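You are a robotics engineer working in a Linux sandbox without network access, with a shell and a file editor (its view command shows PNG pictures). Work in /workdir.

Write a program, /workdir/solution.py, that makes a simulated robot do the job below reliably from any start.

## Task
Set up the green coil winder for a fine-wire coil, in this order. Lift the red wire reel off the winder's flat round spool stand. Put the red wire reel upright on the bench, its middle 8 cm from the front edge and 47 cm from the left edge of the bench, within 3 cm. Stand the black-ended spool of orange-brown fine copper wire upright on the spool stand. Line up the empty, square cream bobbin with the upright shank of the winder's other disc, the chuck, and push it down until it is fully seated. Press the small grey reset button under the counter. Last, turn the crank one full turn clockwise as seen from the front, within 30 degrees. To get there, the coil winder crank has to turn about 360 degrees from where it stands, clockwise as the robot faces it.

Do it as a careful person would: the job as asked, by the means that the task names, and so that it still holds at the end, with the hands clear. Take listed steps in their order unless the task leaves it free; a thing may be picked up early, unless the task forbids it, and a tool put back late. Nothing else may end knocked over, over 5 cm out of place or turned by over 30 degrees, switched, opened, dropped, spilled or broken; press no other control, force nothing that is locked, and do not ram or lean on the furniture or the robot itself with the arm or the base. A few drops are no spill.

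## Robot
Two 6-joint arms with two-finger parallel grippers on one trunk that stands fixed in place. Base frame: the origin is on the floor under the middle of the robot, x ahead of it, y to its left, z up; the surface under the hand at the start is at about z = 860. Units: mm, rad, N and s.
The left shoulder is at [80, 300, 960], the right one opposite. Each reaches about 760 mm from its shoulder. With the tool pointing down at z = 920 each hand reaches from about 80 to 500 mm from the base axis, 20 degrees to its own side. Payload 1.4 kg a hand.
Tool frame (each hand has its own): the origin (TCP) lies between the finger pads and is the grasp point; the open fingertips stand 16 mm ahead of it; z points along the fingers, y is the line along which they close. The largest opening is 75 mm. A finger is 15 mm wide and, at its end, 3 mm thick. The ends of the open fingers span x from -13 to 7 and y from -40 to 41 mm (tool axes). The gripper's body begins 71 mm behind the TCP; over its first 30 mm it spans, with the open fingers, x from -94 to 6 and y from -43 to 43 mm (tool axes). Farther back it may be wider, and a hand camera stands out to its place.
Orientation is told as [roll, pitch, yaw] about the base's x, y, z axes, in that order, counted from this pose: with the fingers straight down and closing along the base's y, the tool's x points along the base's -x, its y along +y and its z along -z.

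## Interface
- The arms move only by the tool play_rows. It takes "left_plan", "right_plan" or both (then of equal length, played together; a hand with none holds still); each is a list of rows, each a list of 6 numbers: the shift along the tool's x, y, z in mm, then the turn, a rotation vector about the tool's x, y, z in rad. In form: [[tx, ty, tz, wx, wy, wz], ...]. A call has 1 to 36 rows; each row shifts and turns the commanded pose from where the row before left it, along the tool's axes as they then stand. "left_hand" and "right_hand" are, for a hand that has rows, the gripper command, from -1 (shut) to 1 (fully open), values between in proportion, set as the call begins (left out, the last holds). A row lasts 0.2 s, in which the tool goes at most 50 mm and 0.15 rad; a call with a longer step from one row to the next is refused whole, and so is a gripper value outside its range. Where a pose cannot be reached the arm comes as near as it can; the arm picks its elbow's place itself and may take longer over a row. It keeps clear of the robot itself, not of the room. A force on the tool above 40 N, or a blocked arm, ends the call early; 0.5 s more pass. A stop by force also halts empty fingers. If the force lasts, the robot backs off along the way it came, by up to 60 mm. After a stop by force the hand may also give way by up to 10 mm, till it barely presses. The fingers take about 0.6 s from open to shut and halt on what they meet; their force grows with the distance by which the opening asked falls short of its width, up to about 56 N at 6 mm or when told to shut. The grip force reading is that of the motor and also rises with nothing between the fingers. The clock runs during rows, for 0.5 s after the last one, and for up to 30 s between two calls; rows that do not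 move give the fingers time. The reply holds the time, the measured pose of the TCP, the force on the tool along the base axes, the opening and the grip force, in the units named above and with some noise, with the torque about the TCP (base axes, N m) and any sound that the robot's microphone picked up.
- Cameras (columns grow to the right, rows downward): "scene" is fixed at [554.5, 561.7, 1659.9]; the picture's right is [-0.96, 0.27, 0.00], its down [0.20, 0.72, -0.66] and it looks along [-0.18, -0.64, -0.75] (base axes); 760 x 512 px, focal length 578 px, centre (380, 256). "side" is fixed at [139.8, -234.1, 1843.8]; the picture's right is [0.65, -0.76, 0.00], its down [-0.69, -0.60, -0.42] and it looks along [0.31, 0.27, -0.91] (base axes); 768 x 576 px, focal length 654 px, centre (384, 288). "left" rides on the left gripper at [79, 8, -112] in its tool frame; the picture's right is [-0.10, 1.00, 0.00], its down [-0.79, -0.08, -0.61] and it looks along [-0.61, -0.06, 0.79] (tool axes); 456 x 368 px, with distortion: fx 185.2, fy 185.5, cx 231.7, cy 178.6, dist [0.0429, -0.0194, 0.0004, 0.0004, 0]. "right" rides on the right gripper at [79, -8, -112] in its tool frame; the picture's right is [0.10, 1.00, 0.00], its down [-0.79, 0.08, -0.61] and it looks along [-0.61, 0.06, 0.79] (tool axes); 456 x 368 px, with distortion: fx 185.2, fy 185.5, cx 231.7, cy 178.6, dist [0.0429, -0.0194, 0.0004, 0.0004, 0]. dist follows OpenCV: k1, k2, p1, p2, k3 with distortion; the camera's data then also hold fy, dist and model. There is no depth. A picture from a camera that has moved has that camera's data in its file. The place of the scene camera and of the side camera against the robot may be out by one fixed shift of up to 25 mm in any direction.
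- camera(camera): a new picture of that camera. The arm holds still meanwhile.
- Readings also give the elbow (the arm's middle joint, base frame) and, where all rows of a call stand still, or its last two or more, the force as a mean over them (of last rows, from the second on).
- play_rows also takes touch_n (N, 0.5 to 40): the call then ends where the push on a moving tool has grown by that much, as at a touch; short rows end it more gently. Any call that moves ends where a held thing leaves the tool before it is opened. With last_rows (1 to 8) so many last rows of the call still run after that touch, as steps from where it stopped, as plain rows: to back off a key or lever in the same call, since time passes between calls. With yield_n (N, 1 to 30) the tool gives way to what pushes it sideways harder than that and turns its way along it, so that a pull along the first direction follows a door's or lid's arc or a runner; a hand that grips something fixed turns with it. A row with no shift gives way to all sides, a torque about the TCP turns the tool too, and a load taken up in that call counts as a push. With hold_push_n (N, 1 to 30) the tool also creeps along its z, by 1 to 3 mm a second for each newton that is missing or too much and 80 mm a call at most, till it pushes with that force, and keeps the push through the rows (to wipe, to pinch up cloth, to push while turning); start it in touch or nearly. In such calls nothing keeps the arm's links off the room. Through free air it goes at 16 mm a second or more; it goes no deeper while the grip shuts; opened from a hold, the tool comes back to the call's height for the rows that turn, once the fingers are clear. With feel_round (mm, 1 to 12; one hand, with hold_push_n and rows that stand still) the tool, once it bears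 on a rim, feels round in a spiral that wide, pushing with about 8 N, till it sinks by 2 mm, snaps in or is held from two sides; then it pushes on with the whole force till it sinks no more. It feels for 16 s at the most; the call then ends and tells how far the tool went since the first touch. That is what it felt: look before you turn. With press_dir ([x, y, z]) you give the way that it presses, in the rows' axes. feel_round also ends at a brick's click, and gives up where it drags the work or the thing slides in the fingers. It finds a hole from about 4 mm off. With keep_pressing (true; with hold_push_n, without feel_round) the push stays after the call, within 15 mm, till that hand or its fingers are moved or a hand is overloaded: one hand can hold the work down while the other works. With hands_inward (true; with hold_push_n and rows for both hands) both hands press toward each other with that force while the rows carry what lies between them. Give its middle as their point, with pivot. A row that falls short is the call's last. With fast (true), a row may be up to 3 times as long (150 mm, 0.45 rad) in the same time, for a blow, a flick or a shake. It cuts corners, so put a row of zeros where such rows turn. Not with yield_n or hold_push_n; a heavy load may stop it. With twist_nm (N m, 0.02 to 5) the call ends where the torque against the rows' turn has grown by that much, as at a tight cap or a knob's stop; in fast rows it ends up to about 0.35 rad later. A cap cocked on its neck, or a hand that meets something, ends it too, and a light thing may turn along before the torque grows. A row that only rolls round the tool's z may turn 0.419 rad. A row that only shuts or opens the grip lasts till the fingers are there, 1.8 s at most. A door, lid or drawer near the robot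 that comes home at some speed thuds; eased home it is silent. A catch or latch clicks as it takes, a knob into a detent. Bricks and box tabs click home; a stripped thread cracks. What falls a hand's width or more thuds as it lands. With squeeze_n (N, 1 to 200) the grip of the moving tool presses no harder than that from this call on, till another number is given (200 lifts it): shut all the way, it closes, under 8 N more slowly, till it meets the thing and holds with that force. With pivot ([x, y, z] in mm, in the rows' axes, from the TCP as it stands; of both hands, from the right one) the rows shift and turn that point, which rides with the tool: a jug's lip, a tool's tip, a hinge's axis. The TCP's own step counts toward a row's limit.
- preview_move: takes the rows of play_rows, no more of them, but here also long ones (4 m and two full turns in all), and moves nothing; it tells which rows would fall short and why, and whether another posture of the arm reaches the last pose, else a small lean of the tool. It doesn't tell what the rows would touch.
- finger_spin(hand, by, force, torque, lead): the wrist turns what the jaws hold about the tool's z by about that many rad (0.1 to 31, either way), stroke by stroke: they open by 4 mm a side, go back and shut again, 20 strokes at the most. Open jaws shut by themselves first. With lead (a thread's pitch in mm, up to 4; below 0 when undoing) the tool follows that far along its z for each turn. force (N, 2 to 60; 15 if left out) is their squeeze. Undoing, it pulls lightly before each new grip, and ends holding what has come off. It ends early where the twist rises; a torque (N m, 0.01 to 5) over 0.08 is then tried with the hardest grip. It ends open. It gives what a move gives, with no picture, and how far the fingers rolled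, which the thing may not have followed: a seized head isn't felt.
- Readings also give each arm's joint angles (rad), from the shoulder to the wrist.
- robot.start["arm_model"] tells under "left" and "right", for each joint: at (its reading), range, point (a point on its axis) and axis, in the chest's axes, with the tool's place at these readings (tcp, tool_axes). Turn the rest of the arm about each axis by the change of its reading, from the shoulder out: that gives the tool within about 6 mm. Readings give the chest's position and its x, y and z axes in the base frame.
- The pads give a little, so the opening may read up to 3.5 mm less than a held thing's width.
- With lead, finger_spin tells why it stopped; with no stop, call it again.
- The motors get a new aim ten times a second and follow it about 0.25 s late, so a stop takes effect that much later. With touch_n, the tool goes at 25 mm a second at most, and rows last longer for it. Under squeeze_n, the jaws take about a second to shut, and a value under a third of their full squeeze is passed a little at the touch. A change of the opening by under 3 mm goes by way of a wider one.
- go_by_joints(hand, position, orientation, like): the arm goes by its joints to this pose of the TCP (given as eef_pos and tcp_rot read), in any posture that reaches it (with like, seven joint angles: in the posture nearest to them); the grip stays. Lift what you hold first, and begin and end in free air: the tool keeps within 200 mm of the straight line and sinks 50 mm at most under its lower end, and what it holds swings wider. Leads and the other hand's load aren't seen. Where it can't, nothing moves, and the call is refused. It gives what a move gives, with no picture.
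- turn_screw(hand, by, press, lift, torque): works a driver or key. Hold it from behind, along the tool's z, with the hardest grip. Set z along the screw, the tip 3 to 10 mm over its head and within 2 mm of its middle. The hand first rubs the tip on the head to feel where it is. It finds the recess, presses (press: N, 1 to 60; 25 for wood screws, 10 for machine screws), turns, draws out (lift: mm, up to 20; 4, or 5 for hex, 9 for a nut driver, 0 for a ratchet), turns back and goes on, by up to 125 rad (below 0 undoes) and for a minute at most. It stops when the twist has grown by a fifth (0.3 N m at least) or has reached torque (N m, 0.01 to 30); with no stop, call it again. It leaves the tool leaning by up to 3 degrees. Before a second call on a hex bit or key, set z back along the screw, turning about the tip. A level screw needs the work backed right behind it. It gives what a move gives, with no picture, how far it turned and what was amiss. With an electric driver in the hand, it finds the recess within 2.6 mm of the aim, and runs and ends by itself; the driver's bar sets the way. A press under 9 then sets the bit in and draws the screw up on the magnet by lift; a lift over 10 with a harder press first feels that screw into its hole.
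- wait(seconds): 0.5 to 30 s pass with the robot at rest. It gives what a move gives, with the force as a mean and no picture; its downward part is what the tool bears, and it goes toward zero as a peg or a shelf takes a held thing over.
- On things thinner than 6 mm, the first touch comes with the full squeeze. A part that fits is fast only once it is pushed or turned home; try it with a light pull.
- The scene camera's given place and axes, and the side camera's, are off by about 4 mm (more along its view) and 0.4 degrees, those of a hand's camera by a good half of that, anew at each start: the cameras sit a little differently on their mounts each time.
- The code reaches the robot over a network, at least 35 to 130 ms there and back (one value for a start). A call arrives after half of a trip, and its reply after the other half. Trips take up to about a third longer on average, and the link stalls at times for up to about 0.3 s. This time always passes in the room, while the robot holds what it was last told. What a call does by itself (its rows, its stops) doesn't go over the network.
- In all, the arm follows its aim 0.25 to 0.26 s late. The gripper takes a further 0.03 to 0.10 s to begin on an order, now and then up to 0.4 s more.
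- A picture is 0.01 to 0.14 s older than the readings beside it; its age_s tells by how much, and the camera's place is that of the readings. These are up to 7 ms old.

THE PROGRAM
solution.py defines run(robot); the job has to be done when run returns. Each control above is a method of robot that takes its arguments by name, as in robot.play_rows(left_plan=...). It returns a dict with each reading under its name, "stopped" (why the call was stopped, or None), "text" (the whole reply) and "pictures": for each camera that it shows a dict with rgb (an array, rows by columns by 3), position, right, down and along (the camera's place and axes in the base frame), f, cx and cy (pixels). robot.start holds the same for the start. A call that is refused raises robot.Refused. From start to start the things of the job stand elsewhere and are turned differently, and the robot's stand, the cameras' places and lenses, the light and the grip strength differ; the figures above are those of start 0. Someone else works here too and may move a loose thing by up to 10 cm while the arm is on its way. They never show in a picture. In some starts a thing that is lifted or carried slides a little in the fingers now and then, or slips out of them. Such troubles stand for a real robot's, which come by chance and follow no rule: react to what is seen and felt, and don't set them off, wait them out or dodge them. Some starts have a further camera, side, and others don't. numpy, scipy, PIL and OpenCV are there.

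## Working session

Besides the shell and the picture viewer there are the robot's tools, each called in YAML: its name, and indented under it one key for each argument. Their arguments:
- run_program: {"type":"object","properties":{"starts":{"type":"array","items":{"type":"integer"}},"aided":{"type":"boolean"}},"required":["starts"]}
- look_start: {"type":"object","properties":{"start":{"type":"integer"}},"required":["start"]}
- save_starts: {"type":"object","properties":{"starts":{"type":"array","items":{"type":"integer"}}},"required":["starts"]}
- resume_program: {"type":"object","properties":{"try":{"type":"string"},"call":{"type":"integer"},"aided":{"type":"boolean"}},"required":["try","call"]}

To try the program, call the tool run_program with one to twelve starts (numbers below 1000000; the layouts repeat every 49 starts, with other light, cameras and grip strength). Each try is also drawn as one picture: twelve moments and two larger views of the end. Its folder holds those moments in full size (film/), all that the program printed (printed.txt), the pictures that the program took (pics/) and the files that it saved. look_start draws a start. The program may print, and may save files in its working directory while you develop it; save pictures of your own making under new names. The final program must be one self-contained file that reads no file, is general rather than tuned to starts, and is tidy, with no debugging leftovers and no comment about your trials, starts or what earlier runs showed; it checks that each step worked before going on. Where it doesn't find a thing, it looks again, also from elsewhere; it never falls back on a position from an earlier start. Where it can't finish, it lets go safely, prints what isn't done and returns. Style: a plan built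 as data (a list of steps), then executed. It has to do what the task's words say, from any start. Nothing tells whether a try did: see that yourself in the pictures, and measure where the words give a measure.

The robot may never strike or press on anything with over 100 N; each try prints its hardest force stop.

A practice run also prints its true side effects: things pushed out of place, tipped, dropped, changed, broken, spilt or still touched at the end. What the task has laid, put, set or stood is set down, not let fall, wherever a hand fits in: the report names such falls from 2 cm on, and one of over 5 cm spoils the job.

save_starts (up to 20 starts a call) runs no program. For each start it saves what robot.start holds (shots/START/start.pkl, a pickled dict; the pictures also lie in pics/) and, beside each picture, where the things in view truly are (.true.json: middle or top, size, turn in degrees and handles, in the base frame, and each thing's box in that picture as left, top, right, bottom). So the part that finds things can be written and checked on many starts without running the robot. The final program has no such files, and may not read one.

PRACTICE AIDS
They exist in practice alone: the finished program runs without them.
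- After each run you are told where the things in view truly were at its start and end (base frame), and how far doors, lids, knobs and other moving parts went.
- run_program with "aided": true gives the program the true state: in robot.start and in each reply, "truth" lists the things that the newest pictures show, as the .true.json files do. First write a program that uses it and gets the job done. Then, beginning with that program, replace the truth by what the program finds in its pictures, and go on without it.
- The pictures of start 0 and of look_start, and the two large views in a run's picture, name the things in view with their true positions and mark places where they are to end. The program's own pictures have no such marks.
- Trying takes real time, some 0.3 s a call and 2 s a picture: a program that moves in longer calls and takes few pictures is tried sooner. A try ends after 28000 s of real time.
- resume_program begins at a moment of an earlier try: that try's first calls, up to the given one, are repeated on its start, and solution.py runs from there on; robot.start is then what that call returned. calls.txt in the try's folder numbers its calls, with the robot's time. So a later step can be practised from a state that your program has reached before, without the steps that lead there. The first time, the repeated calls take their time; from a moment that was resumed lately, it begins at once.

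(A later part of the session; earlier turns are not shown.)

```bash
cd /workdir && ls && wc -l src/* && cat build.py
```

```text
bench.py
bench.sh
build.py
ctx.sh
dev.py
drop.py
e1.py
e10.py
e11.py
e12.py
e2.py
e3.py
e4.py
e5.py
e6.py
e7.py
e9.py
ed.py
edges.pkl
exph.py
fits.pkl
hooks.py
kin.py
lg.sh
mkbench.py
mods.py
mont.py
o0.txt
o1.txt
p1.py
p10.py
p2.py
p3.py
p4.py
p5.py
p6.py
p7.py
p8.py
p9.py
pics
pm.py
runs
shots
solution.py
src
src_023
start0
t1.py
t10.py
t11.py
t12.py
t12m.py
t13.py
t14.py
t15.py
t16.py
t17.py
t18.py
t19.py
t2.py
t20.py
t21.py
t22.py
t23.py
t24.py
t25.py
t26.py
t27.py
t28.py
t29.py
t3.py
t30.py
t31.py
t32.py
t33.py
t34.py
t35.py
t36.py
t37.py
t38.py
t39.py
t4.py
t40.py
t41.py
t42.py
t43.py
t44.py
t45.py
t5.py
t6.py
t7.py
t8.py
t9.py
t9.sh
tab.py
v
vis.py
wfit.pkl
wp.pkl
  176 src/a_geom.py
  130 src/b_shapes.py
  209 src/c_vision.py
  123 src/d_finding.py
   99 src/e_linkage.py
  168 src/f_arm.py
  275 src/g_room.py
  409 src/h_hands.py
   44 src/i_plan.py
 1633 total
import glob,sys
s=''.join(open(f).read() for f in sorted(glob.glob('/workdir/src/*.py')))
for f in sys.argv[1:]: s+='\n\n'+open(f).read()
open('/workdir/solution.py','w').write(s); compile(s,'solution.py','exec'); print(len(s.splitlines()),'lines')
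```

```bash
cd /workdir && cat src/a_geom.py src/b_shapes.py src/c_vision.py
```

```text
import contextlib
import functools
import itertools
from dataclasses import dataclass, field
from typing import Callable

import cv2
import numpy as np
from scipy.spatial.transform import Rotation

UP = np.array([0.0, 0.0, 1.0])
DOWN = np.diag([-1.0, 1.0, -1.0])


class Trouble(Exception):
    """Something did not go as it should."""


# ---------------------------------------------------------------- geometry

def unit(v):
    v = np.asarray(v, float)
    return v / np.maximum(np.linalg.norm(v, axis=-1, keepdims=True), 1e-9)


def dot(a, b):
    return (a * b).sum(-1)


def apart(a, b):
    return np.linalg.norm(a.p - b.p)


def wrapped(angle, period):
    return (angle + period / 2) % period - period / 2


def times(matrix, vector):
    return (matrix @ np.asarray(vector, float)[..., None])[..., 0]


def turn(vector):
    return Rotation.from_rotvec(np.reshape(vector, (-1, 3))).as_matrix().reshape(np.shape(vector) + (3,))


def turn_of(matrix):
    return Rotation.from_matrix(matrix.reshape(-1, 3, 3)).as_rotvec().reshape(matrix.shape[:-1])


def nearest_rotation(matrix):
    u, _, v = np.linalg.svd(matrix)
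    return u @ v


class Pose:
    """A place and a turn, or an array of them; poses chain with @ and carry points when called."""

    def __init__(self, p=(0, 0, 0), R=np.eye(3)):
        shape = np.broadcast_shapes(np.shape(p), np.shape(R)[:-1])
        self.p, self.R = np.broadcast_to(np.asarray(p, float), shape), np.broadcast_to(R, shape + (3,))

    def __matmul__(self, other):
        return Pose(self.p + times(self.R, other.p), self.R @ other.R)

    def __call__(self, points):
        origin = self.p if self.p.ndim == 1 else self.p[..., None, :]
        return np.asarray(points, float) @ self.R.swapaxes(-1, -2) + origin

    def __getitem__(self, index):
        return Pose(self.p[index], self.R[index])

    @property
    def inv(self):
        back = self.R.swapaxes(-1, -2)
        return Pose(-times(back, self.p), back)

    def moved(self, shift, spin=(0, 0, 0)):
        """Shifted, and turned about its own origin, along the outer axes."""
        return Pose(self.p + shift, turn(spin) @ self.R)

    def nudged(self, move):
        return self.moved(move[..., :3], move[..., 3:])

    def gap(self, other):
        """The shift and turn that lead from this pose to the other."""
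        return np.concatenate([other.p - self.p, turn_of(other.R @ self.R.swapaxes(-1, -2))], -1)

    @property
    def yaw(self):
        return np.degrees(np.arctan2(self.R[1, 0] - self.R[0, 1], self.R[0, 0] + self.R[1, 1]))


def standing(p, yaw=0.0):
    return Pose(p, turn(np.multiply.outer(np.radians(yaw), UP)))


def aimed(p, heading, tilt, bank=0.0):
    """Tool poses: the fingers tilted forward from straight down, toward a heading (degrees)."""
    values = np.stack(np.broadcast_arrays(*np.moveaxis(p, -1, 0), heading, bank, -np.asarray(tilt)), -1)
    R = Rotation.from_euler("ZXY", values[..., 3:].reshape(-1, 3), degrees=True).as_matrix() @ DOWN
    return Pose(values[..., :3], R.reshape(values.shape[:-1] + (3, 3)))


class Block:
    """A box between two corners. Its paint names the colour that it shows."""

    def __init__(self, low, high, paint=None):
        self.mid, self.half = np.add(low, high) / 2, np.abs(np.subtract(high, low)) / 2
        self.paint = paint

    def distance(self, points):
        d = np.abs(points - self.mid) - self.half
        return np.linalg.norm(np.maximum(d, 0), axis=-1) + np.minimum(d.max(-1), 0)

    def hit(self, eye, rays):
        rays = np.where(np.abs(rays) < 1e-9, 1e-9, rays)
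        a, b = (self.mid - self.half - eye) / rays, (self.mid + self.half - eye) / rays
        enter, leave = np.minimum(a, b).max(-1), np.maximum(a, b).min(-1)
        return np.where((enter < leave) & (enter > 0), enter, np.inf)

    def edges(self, eye, step):
        axes = np.eye(3)
        for k in range(3):
            i, j = (k + 1) % 3, (k + 2) % 3
            along = spaced(self.half[k], step)[:, None] * axes[k]
            for a, b in itertools.product((-1, 1), repeat=2):
                at = self.mid + a * self.half[i] * axes[i] + b * self.half[j] * axes[j]
                if a * (eye - at)[i] > 0 or b * (eye - at)[j] > 0:
                    yield at + along, np.tile(axes[k], (len(along), 1))


class Drum:
    """A cylinder from its foot along one of the axes."""

    def __init__(self, foot, radius, length, paint=None, axis=2):
        self.axis = np.eye(3)[axis]
        self.across = np.delete(np.eye(3), axis, 0)
        self.mid = np.add(foot, self.axis * length / 2)
        self.radius, self.half, self.paint = radius, abs(length) / 2, paint

    def distance(self, points):
        q = points - self.mid
        a = np.linalg.norm(q @ self.across.T, axis=-1) - self.radius
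        b = np.abs(q @ self.axis) - self.half
        return np.hypot(np.maximum(a, 0), np.maximum(b, 0)) + np.minimum(np.maximum(a, b), 0)

    def hit(self, eye, rays):
        o, d = self.across @ (eye - self.mid), rays @ self.across.T
        a, b = np.maximum((d * d).sum(-1), 1e-12), d @ o
        root = np.sqrt(np.maximum(b * b - a * (o @ o - self.radius ** 2), 0))
        rise, level = rays @ self.axis, (eye - self.mid) @ self.axis
        rise = np.where(np.abs(rise) < 1e-9, 1e-9, rise)
        low, high = (-self.half - level) / rise, (self.half - level) / rise
        enter = np.maximum((-b - root) / a, np.minimum(low, high))
        leave = np.minimum((-b + root) / a, np.maximum(low, high))
        return np.where((enter < leave) & (enter > 0), enter, np.inf)

    def edges(self, eye, step):
        angle = spaced(np.pi, step / self.radius)
        out = np.c_[np.cos(angle), np.sin(angle)] @ self.across
        for end in (-1, 1):
            rim = self.mid + end * self.half * self.axis + self.radius * out
            seen = (((eye - rim) * out).sum(-1) > 0) | (end * (eye - rim) @ self.axis > 0)
            yield rim[seen], np.cross(self.axis, out)[seen]
        o = self.across @ (eye - self.mid)
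        if np.linalg.norm(o) > self.radius:
            along = spaced(self.half, step)[:, None] * self.axis
            for side in (-1, 1):
                a = np.arctan2(o[1], o[0]) + side * np.arccos(self.radius / np.linalg.norm(o))
                at = self.mid + self.radius * np.array([np.cos(a), np.sin(a)]) @ self.across
                yield at + along, np.tile(self.axis, (len(along), 1))


def spaced(half, step):
    count = int(2 * half / step)
    return (np.arange(count) + 0.5 - count / 2) * 2 * half / max(count, 1)


class Shape:
    """A thing made of blocks and drums, in its own frame."""

    def __init__(self, *parts):
        self.parts = parts
        self.hues = np.array([HUES.get(part.paint, 0) for part in parts] + [0])

    def distance(self, points):
        return np.min([part.distance(points) for part in self.parts], axis=0)

    def hit(self, eye, rays):
        """How far each ray goes, and the part that it meets (-1 for none)."""
        far = np.array([part.hit(eye, rays) for part in self.parts])
        return far.min(0), np.where(np.isfinite(far.min(0)), far.argmin(0), -1)

    def outline(self, eye, pixel):
        """Visible edge points, their tangents, and the step in hue across each."""
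        step = max(3 * pixel * np.linalg.norm(eye - self.parts[0].mid), 1.5)
        found = [edge for part in self.parts for edge in part.edges(eye, step)]
        points, tangents = (np.concatenate(x) for x in zip(*found))
        rays = unit(points - eye)
        across = 0.3 * pixel * unit(np.cross(rays, tangents))
        depth = np.linalg.norm(points - eye, axis=1)
        apart = np.diff(np.floor(np.cumsum(np.linalg.norm(np.cross(rays, tangents), axis=1))), prepend=0) > 0
        seen = apart & (self.hit(eye, rays)[0] > depth - 0.3)
        (_, before), (_, after) = self.hit(eye, rays - across), self.hit(eye, rays + across)
        hue = np.sign(self.hues[after] - self.hues[before])
        return points[seen], tangents[seen], hue[seen]


# ---------------------------------------------------------------- the things
# The winder's frame has its origin on the bench under the chuck, x away from
# the robot and z up. A loose thing's origin is its middle, and its z its axis.

HUES = {"green": 1, "red": -1, "orange": -1}
CHUCK = np.array([0.0, 0.0, 127.0])
STAND = np.array([20.0, -135.0, 124.0])
BUTTON = np.array([-86.0, 5.0, 38.0])
CRANK_AXLE = np.array([-130.0, -120.0, 75.0])
CRANK_HANDLE = np.array([0.0, 0.0, -50.0])

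CRANK = Shape(Drum((31, 0, -50), 9.8, -52.5, axis=0), Drum((33.5, 0, -8), 3.9, -38))
CHUCK_BARS = Shape(*[Block((s * 28, -15.3, 127), (s * 30.6, 15.3, 134)) for s in (-1, 1)],
                   *[Block((-15.3, s * 28, 127), (15.3, s * 30.6, 134)) for s in (-1, 1)])
FITTINGS = (Drum((20, -135, 121), 47.4, 3), Drum((71, -70, 120), 2.8, 30), Drum((-80, -120, 75), 8.6, -22.6, axis=0),
            *[Drum((20 + a * 33.3, -135 + b * 33.3, 124), 2.1, 16) for a in (-1, 1) for b in (-1, 1)])
WINDER = Shape(
    Block((-79, -189.5, 6.5), (80.3, 69.3, 119.5), "green"),
    Block((-80.2, -189.8, 6.2), (-79.8, 70, 120.3)),
    Block((-80.3, -185.9, 8), (-80.2, 66.3, 116.3), "green"),
    Block((-80.8, -27.3, 60.3), (-80, 38, 91.4)),
    Block((-86, -3, 33), (-80, 13, 43)),
    Drum((0, 0, 121.2), 42, 5.8),
    Drum((0, 0, 127), 7.3, 15),
    *FITTINGS,
)
HOUSING = Shape(Block((-81, -190, 0), (81, 70, 121)), Block((-55, -215, 0), (55, 95, 12)),
                Drum((0, 0, 120), 42, 14), Drum((0, 0, 127), 8, 30), *FITTINGS)


def crank_at(angle):
    """The crank's pose, so many degrees clockwise from hanging down."""
    return Pose(CRANK_AXLE, turn(np.multiply.outer(np.radians(angle), [1, 0, 0])))


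@dataclass(eq=False)
class Thing:
    """A loose thing: two flanges with a core between them, gripped at some depth under its top."""

    name: str
    shape: Shape
    paint: str
    width: float
    height: float
    depth: float
    weight: float
    square: bool = False

    def on(self, point, yaw=0.0, lying=False):
        """Its pose as it stands on a point, or lies there on its side."""
        rest = Pose(UP * self.width / 2, turn([0, np.pi / 2, 0])) if lying else Pose(UP * self.height / 2)
        return standing(point, yaw) @ rest

    def askew(self, a, b):
        """By how many degrees it looks turned from one pose to the other."""
        cosines = np.abs(a.R.T @ b.R)
        return np.degrees(np.arccos(min(cosines[2, 2], cosines[0].max() if self.square else 1)))


def wound(name, paint, flange, wire, height, depth, weight):
    flanges = [Drum((0, 0, end * height / 2), flange, -end * 2.5) for end in (-1, 1)]
    shape = Shape(Drum((0, 0, 2.5 - height / 2), wire, height - 5, paint), *flanges)
    return Thing(name, shape, paint, 2 * flange, height, depth, weight)


REEL = wound("red wire reel", "red", 29.7, 25, 35, 12, 2.0)
SPOOL = wound("fine wire spool", "orange", 31.8, 26.8, 50, 15, 4.0)
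BOBBIN = Thing("bobbin", Shape(Block((-13, -13, -19.7), (13, 13, 19.7), "cream"),
                               *[Block((-25, -25, end * 19.7), (25, 25, end * 22.5), "cream") for end in (-1, 1)],
                               Block((-9, -9, -22.55), (9, 9, 22.55))), "cream", 50, 45, 12, 0.2, square=True)
THINGS = (REEL, SPOOL, BOBBIN)


def finger(width, side):
    """The corners of one finger in the tool's frame."""
    corners = np.array([(7, 0, 16), (-9, 0, 15), (7, 3, 15), (-14, 0, 0), (7, 8, -10),
                        (-42, 0, -36), (7, 22, -55), (7, 24, -70), (7, 0, -70), (-42, 0, -70)], float)
    return (corners + [0, width / 2, 0]) * [1, side, 1]


class Wire:
    """An outline given as chains of corners, for what is always seen from one place."""

    hues = np.zeros(1)

    def __init__(self, *chains):
        pieces = [(np.array(a), np.subtract(b, a)) for chain in chains for a, b in zip(chain, chain[1:])]
        runs = [(a + d / 2 + spaced(np.linalg.norm(d) / 2, 1.5)[:, None] * unit(d), unit(d)) for a, d in pieces]
        self.points = np.concatenate([points for points, _ in runs])
        self.tangents = np.concatenate([np.tile(d, (len(points), 1)) for points, d in runs])

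    def outline(self, eye, pixel):
        return self.points, self.tangents, np.zeros(len(self.points))


FINGER_EDGE = [(6.5, 22.9, -50), (6.5, 16.9, -35), (6.5, 10.3, -20), (6.5, 6.3, -8), (6.5, 1.9, 15.5),
               (-2.3, 0, 15), (-19, 0, 0), (-26.5, 0, -14), (-35.5, 0, -26)]
OPEN_FINGERS = Wire(*[[(x, side * (37.5 + y), z) for x, y, z in FINGER_EDGE] for side in (-1, 1)])


# ---------------------------------------------------------------- pictures

class View:
    """A picture with its camera's pose, and the images that edges are sought in."""

    def __init__(self, picture):
        self.rgb = np.asarray(picture["rgb"], np.float32)
        axes = np.array([picture["right"], picture["down"], picture["along"]], float).T
        self.pose = Pose(picture["position"], nearest_rotation(axes))
        self.focal = np.array([picture["f"], picture.get("fy", picture["f"])])
        self.centre = np.array([picture["cx"], picture["cy"]]) - 0.5
        self.lens = np.array(picture.get("dist", np.zeros(5)), float)
        self.free = np.ones(self.rgb.shape[:2], np.float32)
        soft = cv2.GaussianBlur(self.rgb, (0, 0), 0.7)
        light = cv2.GaussianBlur(self.rgb.mean(2), (0, 0), 3.0) + 15
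        hue = soft @ np.array([-0.62, 1.0, -0.38], np.float32)
        self.soft, self.hue = soft, hue / (soft.mean(2) + 15)
        self.hue_slope = np.dstack(slopes(cv2.GaussianBlur(hue, (0, 0), 0.8))) / light[..., None]
        yellow = cv2.GaussianBlur(soft @ np.array([0.5, 0.5, -1.0], np.float32), (0, 0), 0.7)
        gx, gy = slopes(np.dstack([soft / 3 ** 0.5, 2 * yellow]).astype(np.float32))
        self.tensor = np.dstack([(gx * gx - gy * gy).sum(2), 2 * (gx * gy).sum(2)]) / light[..., None] ** 2

    def project(self, points):
        """Pixels of points in space; those out of the lens's field land far outside."""
        c = self.pose.inv(points)
        xy = c[..., :2] / np.maximum(c[..., 2:], 1e-3)
        x, y = xy[..., 0], xy[..., 1]
        r2 = np.minimum(x * x + y * y, 3.0)
        k1, k2, p1, p2 = self.lens[:4]
        skew = np.stack([2 * p1 * x * y + p2 * (r2 + 2 * x * x), p1 * (r2 + 2 * y * y) + 2 * p2 * x * y], -1)
        return np.clip((xy * (1 + k1 * r2 + k2 * r2 * r2)[..., None] + skew) * self.focal + self.centre, -9e3, 9e3)

    def rays(self, pixels):
        xy = (np.asarray(pixels, float).reshape(-1, 1, 2) - self.centre) / self.focal
        xy = cv2.undistortPoints(xy, np.eye(3), self.lens).reshape(-1, 2)
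        return unit(np.c_[xy, np.ones(len(xy))]) @ self.pose.R.T

    def on_level(self, pixels, level):
        rays = self.rays(pixels)
        return self.pose.p + rays * ((level - self.pose.p[2]) / rays[:, 2:])

    def hide_gripper(self, tool, width):
        """Mark the pixels that the camera's own gripper covers."""
        body = [(x, y, z) for x in (7, -94) for y in (-64, 64) for z in (-66, -118)]
        for corners in (finger(width, -1), finger(width, 1), body):
            pixels = self.project(tool(corners))
            if corners is body:
                pixels = np.r_[pixels, pixels + [0, 400]]
            cv2.fillConvexPoly(self.free, cv2.convexHull(np.round(pixels).astype(np.int32)), 0)
        self.free = cv2.erode(self.free, np.ones((7, 7)))

    def shows(self, paint):
        """How surely each pixel has this paint, from 0 to 1."""
        red, green, blue = np.log(self.soft + 4).transpose(2, 0, 1)
        warm, yellow = red - green, green - blue
        bright = green - np.median(green[self.free > 0])
        margins = {"green": [(-0.1 - warm) / 0.08, (yellow + 0.1) / 0.1, (0.35 - yellow) / 0.1],
                   "red": [(warm - 0.35) / 0.25, (0.4 - yellow) / 0.15],
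                   "orange": [(warm - 0.3) / 0.15, (yellow - 0.4) / 0.25, (yellow - warm + 0.1) / 0.25],
                   "cream": [(0.15 - np.abs(warm)) / 0.05, yellow / 0.05, (0.35 - yellow) / 0.1, bright / 0.5]}
        return np.clip(np.min(margins[paint], axis=0), 0, 1) * self.free

    def edge_strength(self, pixels, normals, hue, vivid):
        """How clear the expected edge is at each pixel; about 1 for a good one. A vivid paint must show its whole step."""
        nx, ny = normals[..., 0], normals[..., 1]
        tensor, slope = sample(self.tensor, pixels), sample(self.hue_slope, pixels)
        plain = np.sqrt(np.maximum(tensor[..., 0] * (nx * nx - ny * ny) + tensor[..., 1] * 2 * nx * ny, 0)) / 0.08
        across, along = slope[..., 0] * nx + slope[..., 1] * ny, slope[..., 0] * ny - slope[..., 1] * nx
        step = np.maximum(hue * across - 0.7 * np.abs(along), 0)
        return np.where(hue == 0, plain, np.minimum(plain, step / 0.07) if vivid else plain * np.minimum(step / 0.015, 1))


def slopes(image):
    return cv2.Scharr(image, -1, 1, 0) / 32, cv2.Scharr(image, -1, 0, 1) / 32


def sample(image, pixels):
    """The image at these pixels, interpolated; zero outside."""
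    flat = np.asarray(pixels, np.float32).reshape(-1, 2)
    padded = np.resize(flat, (len(flat) // 1024 + 1, 1024, 2))
    values = cv2.remap(image, padded, None, cv2.INTER_LINEAR).reshape((-1,) + image.shape[2:])
    return values[:len(flat)].reshape(np.shape(pixels)[:-1] + image.shape[2:])


def in_sight(view, points, others):
    """Which of the points are in the picture, and hidden neither by the gripper nor by the other shapes."""
    seen, sight = sample(view.free, view.project(points)) > 0.99, points - view.pose.p
    for other, place in others:
        seen &= other.hit(place.inv(view.pose.p), unit(sight) @ place.R)[0] > np.linalg.norm(sight, axis=1) - 1
    return seen


def visible_edges(view, shape, pose, others=()):
    """Edge points of a shape that the view should show: points, tangents, hue steps."""
    points, tangents, hue = shape.outline(pose.inv(view.pose.p), 1 / view.focal[0])
    seen = in_sight(view, pose(points), others)
    return pose(points[seen]), tangents[seen] @ pose.R.T, hue[seen]


def pixels_and_normals(view, points, tangents):
    pixels = view.project(points)
    along = unit(view.project(points + 0.5 * tangents) - pixels)
    return pixels, np.stack([-along[..., 1], along[..., 0]], -1)


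@dataclass
class Fit:
    pose: Pose
    support: float = 0.0
    count: int = 0
    information: np.ndarray = field(default_factory=lambda: np.zeros((6, 6)))

    @property
    def merit(self):
        return self.support * np.sqrt(self.count)


def fit(views, shape, pose, slack, reaches, pivot=None, others=(), start=None):
    """Move a shape till its edges lie on those in the views.

    slack is the covariance of the shift (mm) and turn (rad, about the pivot) that is to be
    expected; reaches are the search ranges in pixels, from coarse to fine.
    """
    pivot = pose.p if pivot is None else pivot
    stiffness, result = np.linalg.inv(slack), Fit(pose)
    move = Pose(pivot).gap((start or pose) @ pose.inv @ Pose(pivot))

    def placed():
        return Pose(pivot).moved(move[:3], move[3:]) @ Pose(-pivot) @ pose

    for reach in reaches:
        now, rows, gaps, weights = placed(), [], [], []
        offsets = np.arange(-reach - 0.5, reach + 0.6, 0.5)
        for view in views:
            points, tangents, hue = visible_edges(view, shape, now, others)
            if reach > 3:
                keep = (hue != 0) | (not shape.hues.any())
                points, tangents, hue = points[keep], tangents[keep], hue[keep]
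            pixels, normals = pixels_and_normals(view, points, tangents)
            line = pixels[:, None] + offsets[:, None] * normals[:, None]
            strength = view.edge_strength(line, normals[:, None], hue[:, None], shape.hues.sum() < 0) * (sample(view.free, line) > 0.99)
            low, mid, high = strength[:, :-2], strength[:, 1:-1], strength[:, 2:]
            clear = np.tanh(mid) * ((mid >= low) & (mid > high) & (mid > 0.3))
            best = np.argmax(clear * np.exp(-(offsets[1:-1] / reach) ** 2), axis=1)
            low, mid, high, clear = (x[np.arange(len(best)), best] for x in (low, mid, high, clear))
            gaps.append(offsets[best + 1] + 0.25 * np.clip((high - low) / np.maximum(2 * mid - low - high, 1e-6), -1, 1))
            weights.append(clear)
            pull = np.stack([((view.project(points + d) - pixels) * normals).sum(1) for d in np.eye(3)], 1)
            rows.append(np.c_[pull, np.cross(points - pivot - move[:3], pull)])
        rows, gaps, weights = np.concatenate(rows), np.concatenate(gaps), np.concatenate(weights)
        if len(rows) < 8:
            return Fit(pose)
        step = np.zeros(6)
        for scale in np.geomspace(reach, max(reach / 4, 0.6), 5):
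            weight = weights / (1 + ((gaps - rows @ step) / scale) ** 2) ** 2 / max(reach / 2, 1) ** 2
            information = (rows.T * weight) @ rows
            step = np.linalg.solve(information + stiffness, rows.T @ (weight * gaps) - stiffness @ move)
        move += step
        matched = weights * (np.abs(gaps - rows @ step) < 1.0)
        result = Fit(placed(), matched.mean(), int((matched > 0).sum()), information)
    return result


def guesses(view, shape, pose, slack, pivot=None, others=(), count=4):
    """Poses within the slack at which the shape's outline roughly lies on edges."""
    pivot = pose.p if pivot is None else pivot
    points, tangents, hue = visible_edges(view, shape, pose, others)
    keep = np.flatnonzero((hue != 0) | (not shape.hues.any()))
    if len(keep) < 8:
        return [pose]
    keep = keep[::len(keep) // 150 + 1]
    points, hue, (_, normals) = points[keep], hue[keep], pixels_and_normals(view, points[keep], tangents[keep])
    if shape.hues.any():
        marked = np.clip(view.hue * np.sign(shape.hues.sum()) / 0.15, 0, 1)
        edges, wanted = np.dstack(slopes(marked)), normals * (hue * np.sign(shape.hues.sum()))[:, None]
    else:
        edges = view.tensor / (np.linalg.norm(view.tensor, axis=2, keepdims=True) + 0.004)
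        wanted = np.c_[normals[:, 0] ** 2 - normals[:, 1] ** 2, 2 * normals[:, 0] * normals[:, 1]]
    edges = edges * view.free[..., None]
    dice, root = np.random.default_rng(0), np.linalg.cholesky(slack)
    draws = dice.normal(size=(1500, 6)) * 1.2
    for blur, jitter in ((6, 0.35), (4, 0.2), (2.5, 0.1), (1.5, 0.0)):
        moves = draws @ root.T
        moved = (points - pivot) @ Rotation.from_rotvec(moves[:, 3:]).as_matrix().transpose(0, 2, 1)
        met = sample(cv2.GaussianBlur(edges, (0, 0), blur), view.project(moved + pivot + moves[:, None, :3]))
        score = (met * wanted).sum(2).mean(1)
        order = np.argsort(0.004 * score.max() * (draws ** 2).sum(1) - score)
        draws = (draws[order[:50]] + jitter * dice.normal(size=(20, 50, 6))).reshape(-1, 6)
    return [Pose(pivot).moved(m[:3], m[3:]) @ Pose(-pivot) @ pose for m in moves[order[:5 * count:5]]]


def locate(view, shape, pose, slack, pivot=None, others=()):
    """The best fit of a shape that may be far from where it is expected."""

    def best(starts, reaches):
        fits = [fit([view], shape, pose, slack, reaches, pivot, others, start) for start in starts]
        return max(fits, key=lambda f: f.merit)

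    rough = best([pose] + guesses(view, shape, pose, slack, pivot, others), (5, 3, 2)).pose
    sight = 0.03 * (rough.p - view.pose.p)
    return best([rough.moved(shift) for shift in (0, sight, -sight, 2.5 * UP, -2.5 * UP)], (2, 1.5, 1.5))


def spread(shift, spin, axes=np.eye(3)):
    """A covariance from the expected shifts (mm) and turns (degrees) along each of three axes."""
    sizes = np.kron(np.eye(2), axes) * np.r_[np.broadcast_to(shift, 3), np.radians(np.broadcast_to(spin, 3))]
    return sizes @ sizes.T
```

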